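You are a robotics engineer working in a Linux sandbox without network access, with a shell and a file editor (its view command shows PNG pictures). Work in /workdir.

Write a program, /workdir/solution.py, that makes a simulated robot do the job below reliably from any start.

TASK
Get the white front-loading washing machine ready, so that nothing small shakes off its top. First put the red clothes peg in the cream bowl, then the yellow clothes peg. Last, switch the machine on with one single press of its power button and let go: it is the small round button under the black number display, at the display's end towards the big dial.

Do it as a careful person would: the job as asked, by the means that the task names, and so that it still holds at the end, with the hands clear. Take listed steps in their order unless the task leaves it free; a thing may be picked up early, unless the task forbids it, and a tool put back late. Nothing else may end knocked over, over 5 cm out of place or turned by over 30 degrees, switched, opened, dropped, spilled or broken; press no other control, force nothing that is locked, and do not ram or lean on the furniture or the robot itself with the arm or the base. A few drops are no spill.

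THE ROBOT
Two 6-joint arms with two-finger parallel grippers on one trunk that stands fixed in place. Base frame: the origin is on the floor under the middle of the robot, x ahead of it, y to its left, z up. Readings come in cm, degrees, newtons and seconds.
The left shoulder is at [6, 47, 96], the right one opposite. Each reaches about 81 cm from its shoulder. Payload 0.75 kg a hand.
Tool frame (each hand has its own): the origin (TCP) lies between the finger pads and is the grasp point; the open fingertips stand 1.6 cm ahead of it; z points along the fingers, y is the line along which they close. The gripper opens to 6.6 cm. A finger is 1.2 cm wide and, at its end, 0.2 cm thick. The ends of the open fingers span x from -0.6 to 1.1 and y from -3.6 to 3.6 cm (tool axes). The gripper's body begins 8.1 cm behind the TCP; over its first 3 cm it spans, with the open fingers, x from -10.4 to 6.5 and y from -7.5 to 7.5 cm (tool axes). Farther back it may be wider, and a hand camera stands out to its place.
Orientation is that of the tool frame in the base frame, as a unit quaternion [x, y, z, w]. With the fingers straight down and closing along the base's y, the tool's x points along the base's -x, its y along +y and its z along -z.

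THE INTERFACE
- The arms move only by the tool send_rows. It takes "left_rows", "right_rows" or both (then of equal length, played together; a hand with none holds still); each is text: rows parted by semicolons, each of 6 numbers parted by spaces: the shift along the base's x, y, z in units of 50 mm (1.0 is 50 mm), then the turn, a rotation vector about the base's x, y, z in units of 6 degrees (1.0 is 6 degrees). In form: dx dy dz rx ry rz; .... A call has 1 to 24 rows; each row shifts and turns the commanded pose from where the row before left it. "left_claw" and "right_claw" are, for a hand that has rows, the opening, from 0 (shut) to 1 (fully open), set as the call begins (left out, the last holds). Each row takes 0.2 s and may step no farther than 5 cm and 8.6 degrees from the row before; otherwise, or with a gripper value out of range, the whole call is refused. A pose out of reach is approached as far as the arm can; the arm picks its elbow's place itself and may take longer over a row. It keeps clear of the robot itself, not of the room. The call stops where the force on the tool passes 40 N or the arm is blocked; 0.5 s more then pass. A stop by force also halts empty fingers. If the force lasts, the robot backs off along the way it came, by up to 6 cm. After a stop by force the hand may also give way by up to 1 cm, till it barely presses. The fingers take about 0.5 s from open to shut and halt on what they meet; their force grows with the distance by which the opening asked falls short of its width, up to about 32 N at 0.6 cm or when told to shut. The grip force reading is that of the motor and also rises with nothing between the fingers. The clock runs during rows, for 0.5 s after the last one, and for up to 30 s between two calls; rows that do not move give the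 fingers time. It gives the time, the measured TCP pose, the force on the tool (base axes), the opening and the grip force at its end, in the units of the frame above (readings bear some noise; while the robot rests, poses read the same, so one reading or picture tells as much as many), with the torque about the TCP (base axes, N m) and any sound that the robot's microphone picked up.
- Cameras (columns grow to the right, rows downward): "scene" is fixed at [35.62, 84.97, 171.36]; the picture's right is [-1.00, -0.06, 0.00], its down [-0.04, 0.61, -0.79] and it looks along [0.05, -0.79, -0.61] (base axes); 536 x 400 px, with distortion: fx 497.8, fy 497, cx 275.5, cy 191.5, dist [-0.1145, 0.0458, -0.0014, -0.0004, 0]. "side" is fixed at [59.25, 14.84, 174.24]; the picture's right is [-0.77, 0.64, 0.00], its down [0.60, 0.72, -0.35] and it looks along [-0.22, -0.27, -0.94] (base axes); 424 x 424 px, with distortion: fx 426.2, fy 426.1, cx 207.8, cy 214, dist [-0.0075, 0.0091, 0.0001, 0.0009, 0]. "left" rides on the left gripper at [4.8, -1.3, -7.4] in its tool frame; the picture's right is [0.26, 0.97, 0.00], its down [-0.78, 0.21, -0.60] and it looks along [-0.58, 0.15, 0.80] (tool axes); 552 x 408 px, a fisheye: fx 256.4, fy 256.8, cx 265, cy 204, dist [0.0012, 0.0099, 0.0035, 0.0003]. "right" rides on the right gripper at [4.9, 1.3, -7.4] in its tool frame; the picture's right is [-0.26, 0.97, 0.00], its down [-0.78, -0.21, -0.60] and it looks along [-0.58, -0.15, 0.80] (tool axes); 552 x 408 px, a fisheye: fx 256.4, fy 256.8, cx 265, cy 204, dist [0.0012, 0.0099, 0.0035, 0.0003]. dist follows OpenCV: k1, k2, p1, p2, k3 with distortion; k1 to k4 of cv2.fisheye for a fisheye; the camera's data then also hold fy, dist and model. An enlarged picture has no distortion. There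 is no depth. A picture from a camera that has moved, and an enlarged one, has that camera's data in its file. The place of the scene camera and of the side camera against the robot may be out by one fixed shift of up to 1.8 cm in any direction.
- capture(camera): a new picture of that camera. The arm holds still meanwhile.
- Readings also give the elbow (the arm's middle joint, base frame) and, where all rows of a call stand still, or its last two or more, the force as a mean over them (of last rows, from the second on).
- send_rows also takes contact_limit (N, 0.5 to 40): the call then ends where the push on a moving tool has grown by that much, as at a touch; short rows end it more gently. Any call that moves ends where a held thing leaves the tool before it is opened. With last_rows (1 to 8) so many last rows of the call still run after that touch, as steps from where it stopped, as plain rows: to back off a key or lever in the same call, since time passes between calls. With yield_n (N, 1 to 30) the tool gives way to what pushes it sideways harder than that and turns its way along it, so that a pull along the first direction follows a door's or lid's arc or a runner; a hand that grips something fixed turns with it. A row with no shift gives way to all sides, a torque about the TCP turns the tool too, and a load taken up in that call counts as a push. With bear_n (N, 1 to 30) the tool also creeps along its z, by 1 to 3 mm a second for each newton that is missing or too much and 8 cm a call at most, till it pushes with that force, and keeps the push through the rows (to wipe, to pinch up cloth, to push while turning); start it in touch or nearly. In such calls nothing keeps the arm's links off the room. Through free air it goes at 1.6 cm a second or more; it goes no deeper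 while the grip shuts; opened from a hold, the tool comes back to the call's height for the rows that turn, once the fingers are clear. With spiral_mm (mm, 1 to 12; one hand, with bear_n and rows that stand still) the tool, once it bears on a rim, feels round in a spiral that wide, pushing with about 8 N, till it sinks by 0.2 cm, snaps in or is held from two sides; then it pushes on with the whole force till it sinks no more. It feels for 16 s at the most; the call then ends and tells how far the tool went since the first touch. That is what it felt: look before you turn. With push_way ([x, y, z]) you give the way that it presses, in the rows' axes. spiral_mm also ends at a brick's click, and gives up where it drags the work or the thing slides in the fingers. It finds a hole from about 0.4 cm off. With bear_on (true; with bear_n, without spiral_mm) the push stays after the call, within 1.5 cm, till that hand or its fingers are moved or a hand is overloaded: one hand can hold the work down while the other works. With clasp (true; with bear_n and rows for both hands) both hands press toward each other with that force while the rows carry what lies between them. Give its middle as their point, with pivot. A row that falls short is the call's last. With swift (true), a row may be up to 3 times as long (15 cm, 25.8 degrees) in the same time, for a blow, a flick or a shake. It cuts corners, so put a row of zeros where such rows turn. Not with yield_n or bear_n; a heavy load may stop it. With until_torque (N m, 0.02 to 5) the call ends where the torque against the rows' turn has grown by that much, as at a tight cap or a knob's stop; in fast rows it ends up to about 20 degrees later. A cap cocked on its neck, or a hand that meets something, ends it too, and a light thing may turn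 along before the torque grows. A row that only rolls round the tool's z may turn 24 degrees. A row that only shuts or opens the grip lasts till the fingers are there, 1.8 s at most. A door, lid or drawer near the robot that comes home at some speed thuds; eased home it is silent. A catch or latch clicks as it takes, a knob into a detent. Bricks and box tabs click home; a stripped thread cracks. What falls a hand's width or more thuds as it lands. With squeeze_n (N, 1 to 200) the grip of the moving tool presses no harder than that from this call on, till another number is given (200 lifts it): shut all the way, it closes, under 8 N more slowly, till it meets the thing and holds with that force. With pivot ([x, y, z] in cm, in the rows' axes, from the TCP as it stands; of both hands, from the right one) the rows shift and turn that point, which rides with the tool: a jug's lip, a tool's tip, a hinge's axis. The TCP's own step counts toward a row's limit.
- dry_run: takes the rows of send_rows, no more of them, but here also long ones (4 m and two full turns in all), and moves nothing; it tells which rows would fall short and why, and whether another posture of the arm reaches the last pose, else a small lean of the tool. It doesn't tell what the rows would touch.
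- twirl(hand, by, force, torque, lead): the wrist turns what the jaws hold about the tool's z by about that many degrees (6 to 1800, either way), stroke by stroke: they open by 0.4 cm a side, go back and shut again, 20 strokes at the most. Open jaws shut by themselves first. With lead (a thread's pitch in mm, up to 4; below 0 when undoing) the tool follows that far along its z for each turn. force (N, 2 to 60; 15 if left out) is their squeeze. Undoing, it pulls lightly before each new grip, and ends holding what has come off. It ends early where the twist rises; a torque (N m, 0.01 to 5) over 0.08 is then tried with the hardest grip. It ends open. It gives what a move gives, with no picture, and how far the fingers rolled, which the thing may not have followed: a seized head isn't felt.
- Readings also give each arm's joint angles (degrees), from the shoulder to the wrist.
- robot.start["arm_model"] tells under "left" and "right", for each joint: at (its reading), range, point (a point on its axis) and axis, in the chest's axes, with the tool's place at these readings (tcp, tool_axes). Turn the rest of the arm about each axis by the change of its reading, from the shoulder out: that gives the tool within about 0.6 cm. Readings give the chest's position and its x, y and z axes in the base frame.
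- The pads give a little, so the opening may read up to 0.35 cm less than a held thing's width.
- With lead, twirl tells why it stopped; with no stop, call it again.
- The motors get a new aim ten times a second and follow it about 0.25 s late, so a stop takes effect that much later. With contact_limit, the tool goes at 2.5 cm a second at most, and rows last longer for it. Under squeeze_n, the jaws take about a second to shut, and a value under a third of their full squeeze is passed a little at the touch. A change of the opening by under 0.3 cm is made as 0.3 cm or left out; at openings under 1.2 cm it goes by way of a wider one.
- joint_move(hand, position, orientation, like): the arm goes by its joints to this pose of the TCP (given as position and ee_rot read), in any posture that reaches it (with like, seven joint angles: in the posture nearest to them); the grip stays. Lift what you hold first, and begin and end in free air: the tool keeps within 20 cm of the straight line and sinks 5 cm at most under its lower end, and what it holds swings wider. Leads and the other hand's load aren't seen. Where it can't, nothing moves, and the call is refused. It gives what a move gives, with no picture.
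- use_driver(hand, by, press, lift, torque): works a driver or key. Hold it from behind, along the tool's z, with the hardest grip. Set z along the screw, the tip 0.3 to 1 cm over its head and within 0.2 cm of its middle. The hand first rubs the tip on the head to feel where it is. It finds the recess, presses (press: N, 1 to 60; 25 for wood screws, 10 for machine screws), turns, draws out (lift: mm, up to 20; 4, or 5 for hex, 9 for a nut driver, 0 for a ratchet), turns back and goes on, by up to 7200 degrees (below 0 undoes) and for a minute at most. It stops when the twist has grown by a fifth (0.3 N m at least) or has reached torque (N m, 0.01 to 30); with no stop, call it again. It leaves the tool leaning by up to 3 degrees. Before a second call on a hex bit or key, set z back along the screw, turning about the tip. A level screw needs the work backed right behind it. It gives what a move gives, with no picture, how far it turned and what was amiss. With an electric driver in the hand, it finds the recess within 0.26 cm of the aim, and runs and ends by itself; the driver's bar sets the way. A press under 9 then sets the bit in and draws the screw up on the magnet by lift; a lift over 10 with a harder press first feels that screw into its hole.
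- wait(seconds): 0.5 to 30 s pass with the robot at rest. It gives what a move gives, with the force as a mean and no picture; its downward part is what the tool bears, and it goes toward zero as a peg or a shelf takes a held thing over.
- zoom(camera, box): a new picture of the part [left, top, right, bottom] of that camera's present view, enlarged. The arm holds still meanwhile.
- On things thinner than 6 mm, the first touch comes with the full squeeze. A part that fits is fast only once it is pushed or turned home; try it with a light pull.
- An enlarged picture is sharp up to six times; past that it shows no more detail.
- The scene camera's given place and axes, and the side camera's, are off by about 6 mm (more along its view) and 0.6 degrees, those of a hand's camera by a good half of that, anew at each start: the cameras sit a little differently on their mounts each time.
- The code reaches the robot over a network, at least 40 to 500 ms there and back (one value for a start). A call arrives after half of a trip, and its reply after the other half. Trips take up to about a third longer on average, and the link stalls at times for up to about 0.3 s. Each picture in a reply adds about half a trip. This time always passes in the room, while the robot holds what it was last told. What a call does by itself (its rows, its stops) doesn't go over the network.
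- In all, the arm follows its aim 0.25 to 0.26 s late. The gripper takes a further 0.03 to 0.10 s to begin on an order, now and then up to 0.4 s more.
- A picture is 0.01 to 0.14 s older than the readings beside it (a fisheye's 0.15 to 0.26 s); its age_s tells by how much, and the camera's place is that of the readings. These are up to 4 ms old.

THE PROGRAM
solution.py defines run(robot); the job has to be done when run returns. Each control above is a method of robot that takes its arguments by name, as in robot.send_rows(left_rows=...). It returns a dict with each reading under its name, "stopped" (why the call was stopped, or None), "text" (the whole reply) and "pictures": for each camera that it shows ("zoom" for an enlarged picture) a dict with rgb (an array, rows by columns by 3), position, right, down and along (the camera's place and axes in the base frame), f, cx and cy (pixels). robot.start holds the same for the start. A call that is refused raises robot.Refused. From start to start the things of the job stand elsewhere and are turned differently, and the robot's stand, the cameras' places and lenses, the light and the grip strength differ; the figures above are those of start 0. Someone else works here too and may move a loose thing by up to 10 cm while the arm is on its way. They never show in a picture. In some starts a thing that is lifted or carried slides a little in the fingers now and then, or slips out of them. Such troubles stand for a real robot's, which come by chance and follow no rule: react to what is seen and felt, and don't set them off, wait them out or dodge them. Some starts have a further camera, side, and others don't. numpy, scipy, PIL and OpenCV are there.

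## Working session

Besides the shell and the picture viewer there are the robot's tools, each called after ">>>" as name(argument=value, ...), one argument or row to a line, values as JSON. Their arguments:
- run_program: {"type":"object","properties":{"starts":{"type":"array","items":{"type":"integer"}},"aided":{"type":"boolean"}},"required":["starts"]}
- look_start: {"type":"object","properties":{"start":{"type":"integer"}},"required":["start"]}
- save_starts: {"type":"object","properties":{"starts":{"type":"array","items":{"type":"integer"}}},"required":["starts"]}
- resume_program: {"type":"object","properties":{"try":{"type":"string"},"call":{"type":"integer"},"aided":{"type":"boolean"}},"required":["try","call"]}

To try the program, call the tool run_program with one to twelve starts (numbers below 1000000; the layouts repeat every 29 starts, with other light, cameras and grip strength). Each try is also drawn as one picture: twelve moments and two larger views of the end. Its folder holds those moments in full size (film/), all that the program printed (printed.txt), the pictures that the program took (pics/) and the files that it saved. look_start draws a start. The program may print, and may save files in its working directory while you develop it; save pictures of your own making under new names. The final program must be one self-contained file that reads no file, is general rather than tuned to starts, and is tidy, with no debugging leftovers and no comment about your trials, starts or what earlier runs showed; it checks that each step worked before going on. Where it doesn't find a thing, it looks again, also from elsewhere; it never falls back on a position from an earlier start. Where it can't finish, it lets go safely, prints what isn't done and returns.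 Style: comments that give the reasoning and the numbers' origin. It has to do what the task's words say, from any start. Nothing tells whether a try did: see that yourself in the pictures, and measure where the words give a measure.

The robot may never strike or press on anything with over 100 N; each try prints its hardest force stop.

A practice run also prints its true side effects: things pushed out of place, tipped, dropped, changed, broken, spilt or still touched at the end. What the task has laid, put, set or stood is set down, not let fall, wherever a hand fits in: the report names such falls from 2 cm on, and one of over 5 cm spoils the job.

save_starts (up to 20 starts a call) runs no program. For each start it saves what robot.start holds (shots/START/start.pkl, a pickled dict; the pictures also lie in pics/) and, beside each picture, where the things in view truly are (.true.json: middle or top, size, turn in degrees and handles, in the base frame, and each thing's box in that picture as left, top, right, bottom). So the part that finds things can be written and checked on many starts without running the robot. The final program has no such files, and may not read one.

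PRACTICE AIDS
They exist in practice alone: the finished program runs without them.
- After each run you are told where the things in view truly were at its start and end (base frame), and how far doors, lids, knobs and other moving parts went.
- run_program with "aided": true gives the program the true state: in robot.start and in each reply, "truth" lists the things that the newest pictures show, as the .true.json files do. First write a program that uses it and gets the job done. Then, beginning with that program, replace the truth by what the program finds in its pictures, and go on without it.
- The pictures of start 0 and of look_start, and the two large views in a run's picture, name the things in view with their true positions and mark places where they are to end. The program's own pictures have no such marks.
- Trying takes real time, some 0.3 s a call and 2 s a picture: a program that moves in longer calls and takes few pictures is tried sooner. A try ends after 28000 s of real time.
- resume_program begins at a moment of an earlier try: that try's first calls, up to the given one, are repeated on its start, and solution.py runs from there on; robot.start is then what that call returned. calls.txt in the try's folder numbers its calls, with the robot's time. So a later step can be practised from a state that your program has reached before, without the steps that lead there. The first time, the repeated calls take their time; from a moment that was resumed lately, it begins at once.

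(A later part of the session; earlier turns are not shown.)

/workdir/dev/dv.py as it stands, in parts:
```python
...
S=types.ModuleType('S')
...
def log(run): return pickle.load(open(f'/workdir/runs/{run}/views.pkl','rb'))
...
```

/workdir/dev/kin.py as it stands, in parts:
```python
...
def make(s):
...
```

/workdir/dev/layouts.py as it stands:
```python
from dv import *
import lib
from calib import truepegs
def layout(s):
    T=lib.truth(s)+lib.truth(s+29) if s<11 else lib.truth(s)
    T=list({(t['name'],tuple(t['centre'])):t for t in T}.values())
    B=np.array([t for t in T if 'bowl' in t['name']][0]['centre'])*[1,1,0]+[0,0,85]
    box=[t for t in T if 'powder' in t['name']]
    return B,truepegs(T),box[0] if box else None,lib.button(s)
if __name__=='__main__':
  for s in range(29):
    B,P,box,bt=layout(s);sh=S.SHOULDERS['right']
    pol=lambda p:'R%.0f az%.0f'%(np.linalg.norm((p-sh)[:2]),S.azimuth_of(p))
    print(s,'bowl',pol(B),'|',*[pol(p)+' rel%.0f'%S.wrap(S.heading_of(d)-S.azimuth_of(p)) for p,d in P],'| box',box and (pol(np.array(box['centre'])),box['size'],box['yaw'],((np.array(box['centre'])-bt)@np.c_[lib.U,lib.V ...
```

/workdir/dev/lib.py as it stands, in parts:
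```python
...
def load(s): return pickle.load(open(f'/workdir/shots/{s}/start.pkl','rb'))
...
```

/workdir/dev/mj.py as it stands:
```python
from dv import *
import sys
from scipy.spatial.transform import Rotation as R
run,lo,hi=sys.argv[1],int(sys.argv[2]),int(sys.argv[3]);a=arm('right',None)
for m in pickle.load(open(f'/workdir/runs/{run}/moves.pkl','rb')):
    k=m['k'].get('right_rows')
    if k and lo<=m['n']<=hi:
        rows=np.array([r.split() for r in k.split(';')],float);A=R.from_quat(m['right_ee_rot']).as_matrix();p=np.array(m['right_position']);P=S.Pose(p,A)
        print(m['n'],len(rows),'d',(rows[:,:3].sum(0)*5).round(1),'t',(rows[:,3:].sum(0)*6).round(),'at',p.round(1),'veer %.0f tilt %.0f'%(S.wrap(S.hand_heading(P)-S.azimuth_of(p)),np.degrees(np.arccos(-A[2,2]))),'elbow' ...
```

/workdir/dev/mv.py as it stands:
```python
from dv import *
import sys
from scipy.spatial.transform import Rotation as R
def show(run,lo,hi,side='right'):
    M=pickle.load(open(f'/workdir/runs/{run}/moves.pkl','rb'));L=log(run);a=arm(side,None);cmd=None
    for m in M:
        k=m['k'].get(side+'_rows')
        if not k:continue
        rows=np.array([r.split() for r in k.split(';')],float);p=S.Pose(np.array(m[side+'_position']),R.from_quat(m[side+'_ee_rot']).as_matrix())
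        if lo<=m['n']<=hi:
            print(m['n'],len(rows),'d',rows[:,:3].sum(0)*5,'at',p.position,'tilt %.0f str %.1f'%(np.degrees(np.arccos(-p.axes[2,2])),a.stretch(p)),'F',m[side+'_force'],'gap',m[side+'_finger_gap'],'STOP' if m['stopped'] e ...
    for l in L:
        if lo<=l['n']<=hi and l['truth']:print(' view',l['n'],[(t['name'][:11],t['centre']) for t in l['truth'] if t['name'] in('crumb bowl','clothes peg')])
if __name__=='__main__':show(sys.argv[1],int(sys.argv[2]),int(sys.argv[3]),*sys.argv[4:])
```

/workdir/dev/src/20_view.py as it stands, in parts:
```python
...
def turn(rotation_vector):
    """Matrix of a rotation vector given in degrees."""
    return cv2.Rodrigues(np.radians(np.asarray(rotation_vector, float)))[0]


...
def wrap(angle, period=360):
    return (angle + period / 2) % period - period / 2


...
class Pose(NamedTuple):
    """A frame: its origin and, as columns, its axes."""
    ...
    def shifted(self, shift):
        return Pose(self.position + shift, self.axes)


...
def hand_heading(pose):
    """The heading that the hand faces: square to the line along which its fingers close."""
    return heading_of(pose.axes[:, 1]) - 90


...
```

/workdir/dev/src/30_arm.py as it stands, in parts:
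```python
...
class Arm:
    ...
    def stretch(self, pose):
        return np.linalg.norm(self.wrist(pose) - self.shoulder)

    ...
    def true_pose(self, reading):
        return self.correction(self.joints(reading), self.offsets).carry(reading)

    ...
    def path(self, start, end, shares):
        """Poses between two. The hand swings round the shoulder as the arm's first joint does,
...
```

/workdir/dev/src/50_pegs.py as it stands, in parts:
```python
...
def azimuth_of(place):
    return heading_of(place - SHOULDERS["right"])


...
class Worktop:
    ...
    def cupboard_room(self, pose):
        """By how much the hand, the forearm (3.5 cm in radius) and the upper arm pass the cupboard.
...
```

```bash
cd /workdir/dev; grep -h pressed ../runs/0{18,2}*/printed.txt | tr -d '[]' | python3 -c "
import sys,numpy as np
A=np.array([l.split()[1:] for l in sys.stdin],float);np.set_printoptions(precision=2,suppress=True);print(len(A));print(np.percentile(A,[0,5,50,95,100],axis=0))"; python3 mv.py 027_start15 84 92 | grep -v view | cut -c1-150;  python3 mj.py 027_start15 89 90; python3 mv.py 026_start19 54 60 | grep -v view| cut -c1-150
```

```text
54
[[ 1.    0.   -1.34 -0.19 -0.44]
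 [ 1.    0.   -0.93 -0.15 -0.38]
 [ 1.    0.05 -0.64 -0.02 -0.27]
 [ 1.    0.14 -0.45  0.1  -0.19]
 [ 1.    0.16 -0.39  0.13 -0.13]]
84 2 d [ 0.   0.  -0.3] at [ 56.3  -24.89  85.99] tilt 43 str 59.3 F [7.1, 1.7, 4.9] gap 1.12  
85 2 d [ 0.   0.  -0.3] at [ 56.34 -24.84  85.98] tilt 43 str 59.3 F [1.2, -1.7, 6.8] gap 1.12  
86 2 d [0.   0.   0.24] at [ 56.31 -24.83  85.99] tilt 43 str 59.3 F [-18.2, -3.8, 2.2] gap 1.12  
87 5 d [0. 0. 0.] at [ 56.27 -24.87  86.  ] tilt 43 str 59.3 F [-27.7, -4.9, 2.5] gap 2.21  
88 13 d [ 1.28  0.24 10.86] at [ 57.75 -24.58  95.26] tilt 40 str 59.8 F [-17.1, -3.6, -6.7] gap 2.22  
89 2 d [-3.51 -0.67  0.  ] at [ 54.35 -25.08  95.24] tilt 40 str 56.5 F [30.3, 5.2, 1.0] gap 2.22  
90 24 d [ 0.57  1.04 -0.64] at [ 54.14 -25.02  93.  ] tilt 36 str 52.4 F [-17.2, -2.0, -3.4] gap 6.6 STOP 
91 6 d [0.45 0.09 3.9 ] at [ 54.62 -24.84  94.12] tilt 36 str 52.9 F [7.9, 2.6, -12.0] gap 6.6  
92 21 d [14.06  6.8   1.13] at [ 69.06 -18.33  98.09] tilt 43 str 58.1 F [-29.6, -14.9, -5.9] gap 6.6  
89 2 d [-3.5 -0.7  0. ] t [0. 0. 0.] at [ 54.4 -25.1  95.2] veer 96 tilt 40 elbow [30.39, -42.3, 113.9] model [ 30.4 -42.3 113.9] [  11.   43.    0.   53.   38.   94. -112.] 
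90 24 d [ 0.6  1.  -0.6] t [ -8.   7. -90.] at [ 54.1 -25.   93. ] veer 74 tilt 36 elbow [27.4, -42.49, 117.4] model [ 27.4 -42.6 117.4] [ 12.  34.   0.  72.  37.  75. -98.] STOP
54 9 d [ 0.22  0.31 -0.28] at [60.14 -3.35 90.33] tilt 36 str 58.8 F [6.8, 4.3, 6.5] gap 1.06  
55 5 d [ 0.22  0.18 -1.91] at [60.29 -3.21 88.29] tilt 36 str 58.7 F [-3.6, -3.0, 5.6] gap 1.06  
56 5 d [0. 0. 0.] at [60.32 -3.18 88.11] tilt 36 str 58.7 F [8.3, 6.8, 5.8] gap 2.17  
57 13 d [ 0.56  0.46 11.37] at [60.39 -3.06 89.87] tilt 37 str 58.6 F [-21.8, -17.4, -0.4] gap 2.17 STOP 
58 12 d [0.44 0.36 9.64] at [60.97 -2.53 96.35] tilt 42 str 59.2 F [19.1, 17.2, -1.7] gap 2.17  
59 2 d [-2.5 -2.   0. ] at [60.54 -2.89 97.02] tilt 43 str 58.7 F [-24.2, -19.1, -6.0] gap 2.17 STOP 
60 6 d [0.17 0.14 3.95] at [ 60.95  -2.49 100.65] tilt 45 str 59.5 F [-8.4, -6.7, -0.4] gap 2.17  
```

```bash
cd /workdir/dev; cat > /tmp/d5.py <<'E'
import sys;sys.path.insert(0,'/workdir/dev')
from kin import *
from scipy.spatial.transform import Rotation as R
M={m['n']:m for m in pickle.load(open('/workdir/runs/027_start15/moves.pkl','rb'))}
L=[l for l in log('027_start15') if l['n']<90][-1];print(L['offsets'])
a,t=make(15);a.offsets=L['offsets']
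def P(m):return S.Pose(np.array(m['right_position']),R.from_quat(m['right_ee_rot']).as_matrix())
for n in (88,89,90,91):print(n,t.cupboard_room(P(M[n]))+4.5,t.cupboard_room(a.true_pose(P(M[n])))+4.5)
print(M[90]['stopped'],M[90]['time']-M[89]['time'])
# commanded poses: integrate all rows since the start
allm=sorted(M);st=pickle.load(open('/workdir/runs/027_start15/moves.pkl','rb'))
c=P(M[87]).shifted(np.array([0,0,-.1]))
for n in(88,89,90):
    rows=np.array([r.split() for r in M[n]['k']['right_rows'].split(';')],float)
    for i,r in enumerate(rows):
        c=S.Pose(c.position+5*r[:3],S.turn(6*r[3:])@c.axes)
        if n==90 and i%2:print(i+1,c.position,'veer %.0f st %.1f'%(S.wrap(S.hand_heading(c)-S.azimuth_of(c.position)),a.stretch(c)),[round(t.cupboard_room(a.true_pose(c.shifted(-k*S.UP)))+4.5,1) for k in(0,2.4)])
E
python3 /tmp/d5.py | sed 's/np.float64//g'
```

```text
[ 0.    0.06 -0.11  2.84  2.03 -2.95]
88 8.534791467792346 8.555975826407105
89 6.305262413495869 6.304169435020302
90 6.175323250745913 6.178924270006117
91 6.193823005770784 6.196953898605111
stopped in row 13 (right hand): the force on the tool passed its limit at 40 N (the readings are from after the stop); the commanded pose is now the measured one 3.1999999999999886
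2 [ 54.05 -25.29  96.76] veer 95 st 56.1 [(6.2), (6.2)]
4 [ 54.06 -25.26  96.74] veer 93 st 55.6 [(6.2), (6.2)]
6 [ 54.08 -25.22  96.71] veer 89 st 54.9 [(6.1), (6.1)]
8 [ 54.12 -25.16  96.68] veer 84 st 54.0 [(5.8), (6.1)]
10 [ 54.16 -25.08  96.63] veer 78 st 52.8 [(5.3), (6.0)]
12 [ 54.21 -24.99  96.58] veer 70 st 51.6 [(4.9), (5.7)]
14 [ 54.27 -24.89  96.51] veer 61 st 50.3 [(4.8), (5.6)]
16 [ 54.33 -24.78  96.44] veer 51 st 49.1 [(4.9), (5.8)]
18 [ 54.4  -24.66  96.37] veer 41 st 48.1 [(5.3), (6.3)]
20 [ 54.47 -24.53  96.29] veer 29 st 47.4 [(5.9), (6.9)]
22 [ 54.54 -24.4   96.21] veer 18 st 47.2 [(6.6), (7.7)]
24 [ 54.61 -24.26  96.13] veer 6 st 47.4 [(7.5), (8.6)]
```

```bash
cd /workdir/dev; ls; wc -l src/*; cat build.sh; cat src/10_head* src/20_view*
```

```text
base.py
bowl0.py
build.sh
calib.py
dv.py
ed.py
err0.py
falls.py
fing.py
gaps.py
geo.py
grip.py
harness.py
kin.py
kin2.py
kin3.py
layouts.py
lib.py
mj.py
mont.py
mv.py
panel0.py
pegshape.py
plot.py
reach.py
src
t_b2.py
t_b3.py
t_b4.py
t_bowl.py
t_con.py
t_f.py
t_sight.py
t_size.py
t_up.py
tips0.py
   75 src/10_head.py
  196 src/20_view.py
  266 src/30_arm.py
  144 src/40_sight.py
  581 src/50_pegs.py
   94 src/60_button.py
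   61 src/90_run.py
 1417 total
#!/bin/sh
cd /workdir/dev
if [ "$1" = dev ]; then cat src/*.py harness.py > ../solution.py; else cat src/*.py | grep -v '#DBG' > ../solution.py; fi
python3 -c "import ast;ast.parse(open('/workdir/solution.py').read())" && wc -l ../solution.py
"""Put the red, then the yellow clothes peg into the bowl, and switch the washing machine on.

The right arm handles the pegs and the left one presses the button. The readings of these
light arms are centimetres off, so each arm calibrates itself on what its hand camera sees,
and every last move is aimed from a close look. Units are cm, degrees and newtons.
"""
from contextlib import suppress
from copy import copy
from functools import lru_cache
from itertools import product
from typing import NamedTuple

import cv2
import numpy as np
from scipy import ndimage
from scipy.optimize import least_squares
from scipy.spatial import cKDTree
from scipy.spatial.distance import pdist
from scipy.spatial.transform import Rotation

UP = np.array([0.0, 0.0, 1.0])
NOTHING = np.empty((0, 3))

# The arm, from its model: shoulder to elbow, elbow to wrist, wrist to TCP.
UPPER_ARM, FOREARM, HAND = 30.58, 30.0, 20.0
SHOULDERS = {"left": np.array([6.0, 47.0, 96.0]), "right": np.array([6.0, -47.0, 96.0])}
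# How far the wrist is sent from the shoulder. With the elbow nearly straight, the joints'
# friction reads as 35 N at the first of these and as the 40 N that stop a move at the second.
EASY_REACH, FULL_REACH = 57.5, 59.0
JOINT_DOUBT = np.array([1.0, 1.0, 1.0, 3.0, 3.0, 3.0])  # how far off each joint's zero may be

# The gripper in its tool frame, measured in pictures of it.
FULL_GAP = 6.6
EMPTY_GAP = 0.35  # half of a peg's thinnest part
# A finger's outline: x, z, and how far its inner and outer face lie beyond the gap.
FINGER = [(3.05, -7.0, 0.4, 2.4), (3.05, -4.2, 0.4, 2.4), (0.89, 1.6, 0.0, 0.1),
          (-0.1, 1.6, 0.0, 0.1), (-3.0, -5.0, 0.5, 2.3), (-3.0, -7.0, 0.5, 2.3)]
# The fingertip's edges that the hand camera sees: x, y beyond the gap, z.
TIP_OUTLINE = np.array([(1.35, 1.32, -1.0), (0.89, -0.02, 1.6),
                        (-0.1, -0.03, 1.6), (-0.99, 0.2, -1.0)])
TIP = np.array([0.4, 0.0, 1.6])  # middle of the fingertips
PINCH = np.array([0.6, 0.0, 0.9])  # middle of the part that holds a thing 1 cm high
# The rest of the right hand: outlines in x and z, each with the y from and to which it reaches.
HAND_PARTS = [([(-2.6, -7), (3.2, -7), (3.2, -9.7), (-2.6, -9.7)], (-7.5, 7.5)),  # the fingers' rail
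              ([(4.7, -7.7), (5.75, -6.85), (6.6, -7.9), (5, -9)], (-0.3, 2.9)),  # the camera
              ([(-10.4, -9.5), (-2.6, -9.5), (-2.6, -13), (-10.4, -13)], (-2.5, 2.5)),  # a bracket
              ([(-3.5, -9.7), (3.5, -9.7), (3.5, -22), (-3.5, -22)], (-3.5, 3.5))]  # the wrist

# The machine and the things on it.
TOP = 85.0  # height of the machine's top
COLOURS = ("red", "yellow")  # of the pegs, in the order asked for
# A peg lies flat as a wedge: 7.2 long, 1.0 high, 0.7 wide at its mouth (+x), 1.8 at its tail.
PEG = np.array([(x, side * half, z) for x, half in ((3.6, 0.35), (-3.6, 0.9))
                for side in (-1, 1) for z in (-0.5, 0.5)])
PEG_TAPER = (1.8 - 0.7) / 7.2
PEG_ENDS = np.array([(3.6, 0.0, 0.0), (-3.6, 0.0, 0.0)])
PEG_LEVEL = TOP + 0.5
BOWL_PROFILE = np.array([(4.0, 0.0), (5.5, 1.3), (6.5, 3.5), (7.25, 6.25)])  # outer radius, height
BOWL_INSIDE = np.array([(3.7, 0.45), (5.1, 1.6), (6.1, 3.6), (6.85, 6.25)])
BOWL_RADIUS, BOWL_HEIGHT = BOWL_PROFILE[-1]
RIM_LEVEL = TOP + BOWL_HEIGHT
CARTON_HEIGHT = 25.0
# The wall cupboard over the machine: its underside, and the heading of its front, which
# passes 17 cm or more to the right of the right shoulder.
CUPBOARD_LEVEL, CUPBOARD_HEADING, CUPBOARD_ASIDE = 121.0, 45.0, 17.0
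# The panel's frame has its origin at the foot of the power button, x into the machine,
# y towards the dial and z up. The display's corners in it:
DISPLAY = np.array([(0, 2.55, 2.0), (0, 2.55, 5.2), (0, -12.45, 5.2), (0, -12.45, 2.0)])
BUTTON_LEVEL = 76.0


class Trouble(Exception):
    """A step did not work."""


# ---------------------------------------------------------------- geometry

def unit(vector):
    return vector / np.linalg.norm(vector, axis=-1, keepdims=True)


def turn(rotation_vector):
    """Matrix of a rotation vector given in degrees."""
    return cv2.Rodrigues(np.radians(np.asarray(rotation_vector, float)))[0]


def level(heading):
    """Level unit vector(s) at a heading in degrees."""
    angle = np.radians(heading)
    return np.stack([np.cos(angle), np.sin(angle), np.zeros_like(angle)], axis=-1)


def heading_of(vector):
    return np.degrees(np.arctan2(vector[1], vector[0]))


def flat(vector):
    return vector * [1, 1, 0]


def apart(one, other):
    """Level distance between two places."""
    return np.linalg.norm(flat(one - other))


def wrap(angle, period=360):
    return (angle + period / 2) % period - period / 2


def tool_axes(heading, tilt, lean=0):
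    """Fingers down, then tilted forward towards the heading and leant sideways.
    The hand camera is on the near side and looks along the heading."""
    down = np.diag([-1.0, 1.0, -1.0])
    return turn([0, 0, heading]) @ turn([lean, 0, 0]) @ turn([0, -tilt, 0]) @ down


def trace(corners, spacing):
    """Points along a line of corners, about `spacing` apart."""
    corners = np.asarray(corners, float)
    return np.vstack([np.linspace(a, b, 2 + int(np.linalg.norm(b - a) / spacing))
                      for a, b in zip(corners, corners[1:])])


def grid(spans, step):
    """All shifts within the spans (one for each of x, y, z), `step` apart."""
    ticks = [step * np.arange(-round(span / step), round(span / step) + 1) for span in spans]
    return np.stack(np.meshgrid(*ticks, indexing="ij"), axis=-1).reshape(-1, 3)


def finger_points(gap, side, spacing=0.6):
    """Points on the edges of one finger (side is -1 or 1), in the tool frame."""
    inner = [(x, side * (gap / 2 + y), z) for x, z, y, _ in FINGER]
    outer = [(x, side * (gap / 2 + y), z) for x, z, _, y in FINGER]
    return np.vstack([trace(inner, spacing), trace(outer, spacing)])


def part_points(outline, reach):
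    """Points on the edges of one of HAND_PARTS."""
    faces = [trace([(x, y, z) for x, z in outline + outline[:1]], 1.2) for y in reach]
    return np.vstack(faces + [trace([(x, y, z) for y in reach], 1.2) for x, z in outline])


HAND_BODY = np.vstack([part_points(*part) for part in HAND_PARTS])


@lru_cache
def hand_points(gap):
    return np.vstack([HAND_BODY, finger_points(gap, -1), finger_points(gap, 1)])


class Pose(NamedTuple):
    """A frame: its origin and, as columns, its axes."""
    position: np.ndarray
    axes: np.ndarray

    def place(self, points):
        """From this frame into the base frame."""
        return self.position + points @ self.axes.T

    def local(self, points):
        """From the base frame into this frame."""
        return (points - self.position) @ self.axes

    def carry(self, other):
        return Pose(self.place(other.position), self.axes @ other.axes)

    def shifted(self, shift):
        return Pose(self.position + shift, self.axes)


def tip_at(place, axes, tip=TIP):
    """The tool's pose that has this point of the fingertips at the place."""
    return Pose(place - axes @ tip, axes)


def hand_heading(pose):
    """The heading that the hand faces: square to the line along which its fingers close."""
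    return heading_of(pose.axes[:, 1]) - 90


def turn_between(start, end):
    """Rotation vector in degrees that takes the axes `start` to `end`."""
    return Rotation.from_matrix(end @ start.T).as_rotvec(degrees=True)


class View:
    """A picture with its lens and the place of its camera."""

    def __init__(self, picture):
        self.rgb = picture["rgb"]
        axes = np.column_stack([picture["right"], picture["down"], picture["along"]])
        self.camera = Pose(np.array(picture["position"], float),
                           Rotation.from_matrix(axes).as_matrix())
        self.focal = np.array([picture["f"], picture.get("fy", picture["f"])])
        self.centre = np.array([picture["cx"], picture["cy"]])
        self.fisheye = picture.get("model") == "fisheye"
        self.dist = np.array(picture.get("dist", np.zeros(5)), float)
        self.clear = np.ones(self.rgb.shape[:2], np.uint8)  # 0 where the world is hidden
        if self.fisheye:  # its corners are black
            rows, columns = np.indices(self.clear.shape)
            self.clear[np.hypot(columns - self.centre[0], rows - self.centre[1]) > 262] = 0

    def _stretch(self, radius):
        """The lens's radial distortion; its tangential part stays under a pixel."""
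        terms = self.dist if self.fisheye else self.dist[[0, 1, 4]]
        return 1 + sum(k * radius ** (2 * n + 2) for n, k in enumerate(terms))

    def project(self, points):
        local = self.camera.local(points)
        aside = np.linalg.norm(local[..., :2], axis=-1, keepdims=True) + 1e-9
        angle = np.minimum(np.arctan2(aside, local[..., 2:]), 1.45)
        radius = angle if self.fisheye else np.tan(angle)
        stretch = self._stretch(np.minimum(radius, 1.5))
        return local[..., :2] / aside * radius * stretch * self.focal + self.centre

    def rays(self, pixels):
        """Unit rays through pixels, in the base frame."""
        plane = (np.asarray(pixels, float) - self.centre) / self.focal
        seen = np.linalg.norm(plane, axis=-1, keepdims=True) + 1e-9
        radius = seen
        for _ in range(6):
            radius = seen / self._stretch(radius)
        angle = radius if self.fisheye else np.arctan(radius)
        local = np.concatenate([plane / seen * np.sin(angle), np.cos(angle)], axis=-1)
        return local @ self.camera.axes.T

    def on_level(self, pixels, height):
        """Where the pixels' rays meet a level; far away if they point above it."""
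        rays, eye = self.rays(pixels), self.camera.position
        return eye + rays * (height - eye[2]) / np.minimum(rays[..., 2:], -0.02)

    def sample(self, image, pixels):
        """Values of a one-channel image at pixels; NaN outside it or where it is hidden."""
        image = np.where(self.clear > 0, image, np.nan).astype(np.float32)
        return ndimage.map_coordinates(image, [pixels[..., 1], pixels[..., 0]], order=1, cval=np.nan)

    def grey(self, blur=0.8):
        return cv2.GaussianBlur(self.rgb.astype(np.float32).mean(axis=2), (0, 0), blur)


def image_normals(pixels):
    """Unit normals of an outline given as a row of pixels (next to last axis)."""
    tangent = np.gradient(pixels, axis=-2)
    return unit(tangent[..., ::-1] * [1, -1] + 1e-9)


def step_across(view, image, edges, shifts, width):
    """For each shift of the edges (rows of points), by how much the image is brighter on
    their left, as the picture shows them, than on their right, summed along them."""
    pixels = view.project(edges + shifts[:, None, None])
    left = width * image_normals(pixels)
    return np.nansum(view.sample(image, pixels + left) - view.sample(image, pixels - left), axis=(1, 2))


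def sides_of(corners, count=12):
    """Rows of points along the sides from corner to corner, short of the corners."""
    return np.array([np.linspace(a, b, count + 2)[1:-1] for a, b in zip(corners, corners[1:])])


def align_dark(view, edges):
    """The shift, up to 1.2 cm each way, that lays the edges round a black thing on their right."""
    shift = np.zeros(3)
    pixels_per_cm = view.focal[0] / np.linalg.norm(edges.mean(axis=(0, 1)) - view.camera.position)
    for span, step in ((1.2, 0.24), (0.3, 0.1), (0.12, 0.04)):
        width = max(1.5, 0.9 * step * pixels_per_cm)
        brightness = view.grey(blur=width / 2)
        shifts = shift + grid([span] * 3, step)
        shift = shifts[np.argmax(step_across(view, np.minimum(brightness, 200), edges, shifts, width))]
    return shift
```

```bash
cd /workdir/dev; cat src/30_arm*
```

```text
# ---------------------------------------------------------------- the arm

def camera_shift(view, tool, gap):
    """How far the hand camera sits from its given place (tool axes), by its view of the fingers."""
    corners = TIP_OUTLINE + [0, gap / 2, 0]
    edges = np.vstack([sides_of(corners[::-1]), sides_of(corners * [1, -1, 1])])
    return -align_dark(view, tool.place(edges)) @ tool.axes


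class Arm:
    """One arm with its hand camera. Its poses are true ones, as far as it is calibrated."""

    def __init__(self, robot, side):
        self.robot, self.side, self.shoulder = robot, side, SHOULDERS[side]
        self.offsets = np.zeros(6)  # true joint angles less those read
        self.sightings, self.touches = [], []  # what the offsets are fitted to
        self.held = NOTHING  # points of what the fingers hold, in the tool frame
        self.clicks = 0
        self._read(robot.start)
        self.command = self.reading
        self.mount = camera_shift(View(robot.start["pictures"][side]), self.reading, self.gap)

    def _read(self, reply):
        axes = Rotation.from_quat(reply[f"{self.side}_ee_rot"]).as_matrix()
        self.reading = Pose(np.array(reply[f"{self.side}_position"], float), axes)
        self.gap = reply[f"{self.side}_finger_gap"]
        self.clicks += "click" in str(reply.get("heard"))
        self.reply = reply

    def wrist(self, pose):
        return pose.position - HAND * pose.axes[..., 2]

    def elbow(self, pose):
        """The elbow is up, in the upright plane through the shoulder and the wrist."""
        along = unit(self.wrist(pose) - self.shoulder)
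        span = min(self.stretch(pose), UPPER_ARM + FOREARM - 0.05)
        ahead = (span ** 2 + UPPER_ARM ** 2 - FOREARM ** 2) / (2 * span)
        return self.shoulder + ahead * along + np.sqrt(UPPER_ARM ** 2 - ahead ** 2) * unit(UP - along[2] * along)

    def stretch(self, pose):
        return np.linalg.norm(self.wrist(pose) - self.shoulder)

    def joints(self, pose):
        """Axis and a point on it for each joint, with the tool at the pose."""
        elbow, wrist = self.elbow(pose), self.wrist(pose)
        across = unit(np.cross(UP, wrist - self.shoulder))
        forearm, fingers = unit(wrist - elbow), pose.axes[:, 2]
        return [(UP, self.shoulder), (across, self.shoulder), (across, elbow),
                (forearm, wrist), (unit(np.cross(forearm, fingers)), wrist), (fingers, wrist)]

    def correction(self, joints, offsets):
        """The rigid move from where the hand is read to where it is."""
        move = Pose(np.zeros(3), np.eye(3))
        for (axis, point), angle in zip(joints, offsets):
            matrix = turn(axis * angle)
            move = move.carry(Pose(point - matrix @ point, matrix))
        return move

    def true_pose(self, reading):
        return self.correction(self.joints(reading), self.offsets).carry(reading)

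    @property
    def pose(self):
        return self.true_pose(self.reading)

    def command_for(self, pose):
        """The reading at which the hand truly has this pose."""
        command = pose
        for _ in range(3):
            result = self.true_pose(command)
            command = Pose(command.position + pose.position - result.position,
                           turn(turn_between(result.axes, pose.axes)) @ command.axes)
        return command

    def within_reach(self, pose, reach=EASY_REACH):
        """The pose, drawn back level towards the shoulder if the wrist is beyond this reach."""
        span = self.wrist(pose) - self.shoulder
        excess = np.linalg.norm(flat(span)) - np.sqrt(reach ** 2 - span[2] ** 2)
        return pose.shifted(-max(excess, 0) * unit(flat(span)))

    def swung(self, pose, rotation_vector):
        """The pose, turned about the shoulder."""
        return Pose(self.shoulder, turn(rotation_vector)).carry(pose.shifted(-self.shoulder))

    def outline(self, pose, gap):
        """Points on the hand and on what it holds."""
        return pose.place(np.vstack([hand_points(gap), self.held]))

    def lowest(self, pose):
        return self.outline(pose, self.gap)[:, 2].min()

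    def sag(self, pose):
        """How far friction and weight leave the hand below its command while the shoulder lifts
        the arm. It was measured as 2.3 cm at 52 cm from the shoulder, and 4 cm at 72."""
        return 0.085 * max(apart(pose.position, self.shoulder) - 25, 10)

    def path(self, start, end, shares):
        """Poses between two. The hand swings round the shoulder as the arm's first joint does,
        and it turns by way of facing outwards, since the wrist can't follow round the back."""
        def taken_apart(pose):
            azimuth = heading_of(pose.position - self.shoulder)
            heading = azimuth + wrap(hand_heading(pose) - azimuth)
            place = turn([0, 0, -azimuth]) @ (pose.position - self.shoulder)
            return np.r_[azimuth, heading, place], turn([0, 0, -heading]) @ pose.axes

        (first, axes), (last, last_axes) = taken_apart(start), taken_apart(end)
        tipping, poses = turn_between(axes, last_axes), []
        for share in shares:
            azimuth, heading, *place = first + share * (last - first)
            poses.append(Pose(self.shoulder + turn([0, 0, azimuth]) @ place,
                              turn([0, 0, heading]) @ turn(share * tipping) @ axes))
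        return poses

    def course(self, stops):
        """Where the hand will be, about every 2 cm, when it is sent through these poses.
        The sag builds up while the elbow rises, as it also does when the hand draws back."""
        last, sag = self.true_pose(self.command), self.command.position[2] - self.reading.position[2]
        for stop in stops:
            count = 2 + int(np.linalg.norm(stop.position - last.position) / 2)
            for pose in self.path(last, stop, np.arange(1, count + 1) / count):
                rise = 2.5 * (self.elbow(pose) - self.elbow(last)) + 0.5 * (pose.position - last.position)
                last, sag = pose, np.clip(sag + rise[2], 0.8, self.sag(pose))
                yield pose.shifted(-sag * UP)

    def _send(self, poses, gap=None, **options):
        """Play commanded poses as rows."""
        if gap is not None:
            options[f"{self.side}_claw"] = gap / FULL_GAP
        for first in range(0, len(poses), 24):
            batch = [self.command, *poses[first:first + 24]]
            rows = [np.r_[(b.position - a.position) / 5, turn_between(a.axes, b.axes) / 6]
                    for a, b in zip(batch, batch[1:])]
            text = ";".join(" ".join(f"{value:.5f}" for value in row) for row in rows)
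            self._read(self.robot.send_rows(**{f"{self.side}_rows": text}, **options))
            if self.reply["stopped"]:
                self.command = self.reading  # a stop drops the old command
                raise Trouble(f"the {self.side} arm was stopped ({self.reply['stopped']})")
            self.command = batch[-1]

    def _glide(self, commands, step, gap=None):
        """Start and stop gently at each command, at most `step` cm and twice as many degrees a row."""
        poses = [self.command]
        for command in commands:
            command = self.within_reach(command, UPPER_ARM + FOREARM - 0.15)
            probe = self.path(poses[-1], command, np.linspace(0, 1, 9))
            length = 8 * max(max(np.linalg.norm(b.position - a.position),
                                 np.linalg.norm(turn_between(a.axes, b.axes)) / 2)
                             for a, b in zip(probe, probe[1:]))
            count = 1 + int(np.pi / 2 * length / step)
            shares = (1 - np.cos(np.pi * np.arange(1, count + 1) / count)) / 2
            # A last row stands still, since the arm and its pictures are a quarter of a second late.
            poses += self.path(poses[-1], command, np.r_[shares, 1])
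        self._send(poses[1:], gap)

    def move(self, *poses, step=3.0, gap=None):
        """Go through the poses. Friction leaves the hand a little short of each, and sagging."""
        self._glide([self.command_for(pose) for pose in poses], step, gap)

    def rise_to(self, height):
        """Swing up about the shoulder until the hand and its load are about this high, and draw
        back if the arm is stretched. Friction reads highest when the shoulder lifts while a nearly
        straight elbow bends. So the elbow first straightens a little, and then bends in one row."""
        lack = max(height - self.lowest(self.pose), 0)
        stretched = self.stretch(self.command) > EASY_REACH + 0.6
        if lack > 1 or stretched:
            slack = max(self.sag(self.pose) + self.reading.position[2] - self.command.position[2], 0)
            angle = np.degrees((lack + slack) / apart(self.pose.position, self.shoulder))
            raised = self.swung(self.command, -angle * self.joints(self.command)[1][0])
            self._glide([raised.shifted(0.4 * unit(self.wrist(raised) - self.shoulder))], 1.5)
        if stretched:
            self._send([self.within_reach(self.command, EASY_REACH - 1.5)] * 2)

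    def advance(self, shift, step=1.0):
        """Shift the command. Tells how the fingertips moved."""
        before = self.pose.place(TIP)
        self._glide([self.command.shifted(shift)], step)
        return self.pose.place(TIP) - before

    def approach(self, pose, run_up, within=0.15, gap=None):
        """Come exactly onto the line of a straight run-up to the pose, and along it to its end.

        Where friction leaves a joint depends on the way it came, so small corrections go
        astray. But the same run-up gives the same miss, which the next one can allow for,
        and further steps in its direction are followed truly. Going a little too far is let
        pass, since taking it back would put slack into the joints."""
        command, way = self.command_for(pose), unit(run_up)
        for _ in range(4):
            self._glide([command.shifted(-run_up), command], 1.5, gap)
            miss = pose.place(TIP) - self.pose.place(TIP)
            miss -= np.clip(miss @ way, -0.7, 0) * way
            if np.linalg.norm(miss) < within:
                break
            command = command.shifted(miss)
        if np.linalg.norm(miss) > 0.8 or np.linalg.norm(turn_between(self.pose.axes, pose.axes)) > 12:
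            raise Trouble(f"the {self.side} arm does not get to its aim")

    def set_gap(self, gap, **options):
        self._send([self.command] * 5, gap, **options)

    def look(self):
        return self._view(self.robot.capture(camera=self.side)["pictures"][self.side])

    def zoom(self, view, spot, radius):
        """An enlarged picture of so many cm round a spot of the present view."""
        size = np.array(view.rgb.shape[1::-1])
        half = view.focal[0] * np.arctan2(radius, np.linalg.norm(spot - view.camera.position))
        middle = np.clip(view.project(spot), 0, size)
        box = np.r_[np.maximum(middle - half, 0), np.minimum(middle + half, size)].astype(int)
        return self._view(self.robot.zoom(camera=self.side, box=box.tolist())["pictures"]["zoom"])

    def _view(self, picture):
        view = View(picture)
        view.joints = self.joints(self.reading)
        view.read_camera = view.camera.shifted(self.reading.axes @ self.mount)
        view.camera = self.camera_of(view, self.offsets)
        for part in (finger_points(self.gap, -1), finger_points(self.gap, 1), self.held):
            points = self.pose.place(part)
            ahead = points[view.camera.local(points)[:, 2] > 1.5]
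            if len(ahead):
                hull = cv2.convexHull(view.project(ahead).astype(np.int32))
                cv2.fillConvexPoly(view.clear, hull, 0)
        return view

    def camera_of(self, view, offsets):
        return self.correction(view.joints, offsets).carry(view.read_camera)

    def note_sighting(self, name, view, seen, marks):
        """Keep the rays to points of a thing. `marks` has their true heights and distances."""
        self.sightings.append((name, view, unit(view.camera.local(seen)), marks))

    def note_touch(self, point):
        """Keep that this point of the tool is now on the machine's top."""
        self.touches.append((self.joints(self.reading), self.reading.place(point)))

    def _misfits(self, offsets):
        misfits, known = [], {}
        for name, view, rays, marks in self.sightings:
            camera = self.camera_of(view, offsets)
            rays = rays @ camera.axes.T
            steepness = np.maximum(-rays[:, 2], 0.1)
            ranges = (camera.position[2] - marks[:, 2]) / steepness
            points = camera.position + rays * ranges[:, None]
            # 0.2 cm of backlash and a pixel or two, which count for more in a slanting view.
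            doubt = np.mean((0.2 + 0.005 * ranges) / steepness)
            misfits.append((pdist(points) - pdist(marks)) / (0.5 * doubt))
            middle, heading = points.mean(axis=0), heading_of(points[0] - points[-1])
            earlier = known.setdefault(name, [])
            for old_middle, old_heading, old_doubt in earlier:
                shift = np.r_[(middle - old_middle)[:2], wrap(heading - old_heading, 180) / 8]
                misfits.append(shift / np.hypot(doubt, old_doubt) / len(earlier) ** 0.25)
            earlier.append((middle, heading, doubt))
        for joints, point in self.touches:
            misfits.append([(self.correction(joints, offsets).place(point)[2] - TOP) / 0.15])
        return np.concatenate(misfits + [0.3 * offsets / JOINT_DOUBT] * 11)

    def calibrate(self, *views):
        """Fit the joints' offsets so that each thing has its size and stays in its place from
        view to view. A thing that someone has moved gives outliers, which the loss ignores.
        The priors are split up, so that the loss leaves them whole."""
        for scale in (3.0, 1.0):
            self.offsets = least_squares(self._misfits, self.offsets, loss="cauchy", f_scale=scale,
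                                         ftol=1e-4, max_nfev=20).x
        for view in views:
            view.camera = self.camera_of(view, self.offsets)
```

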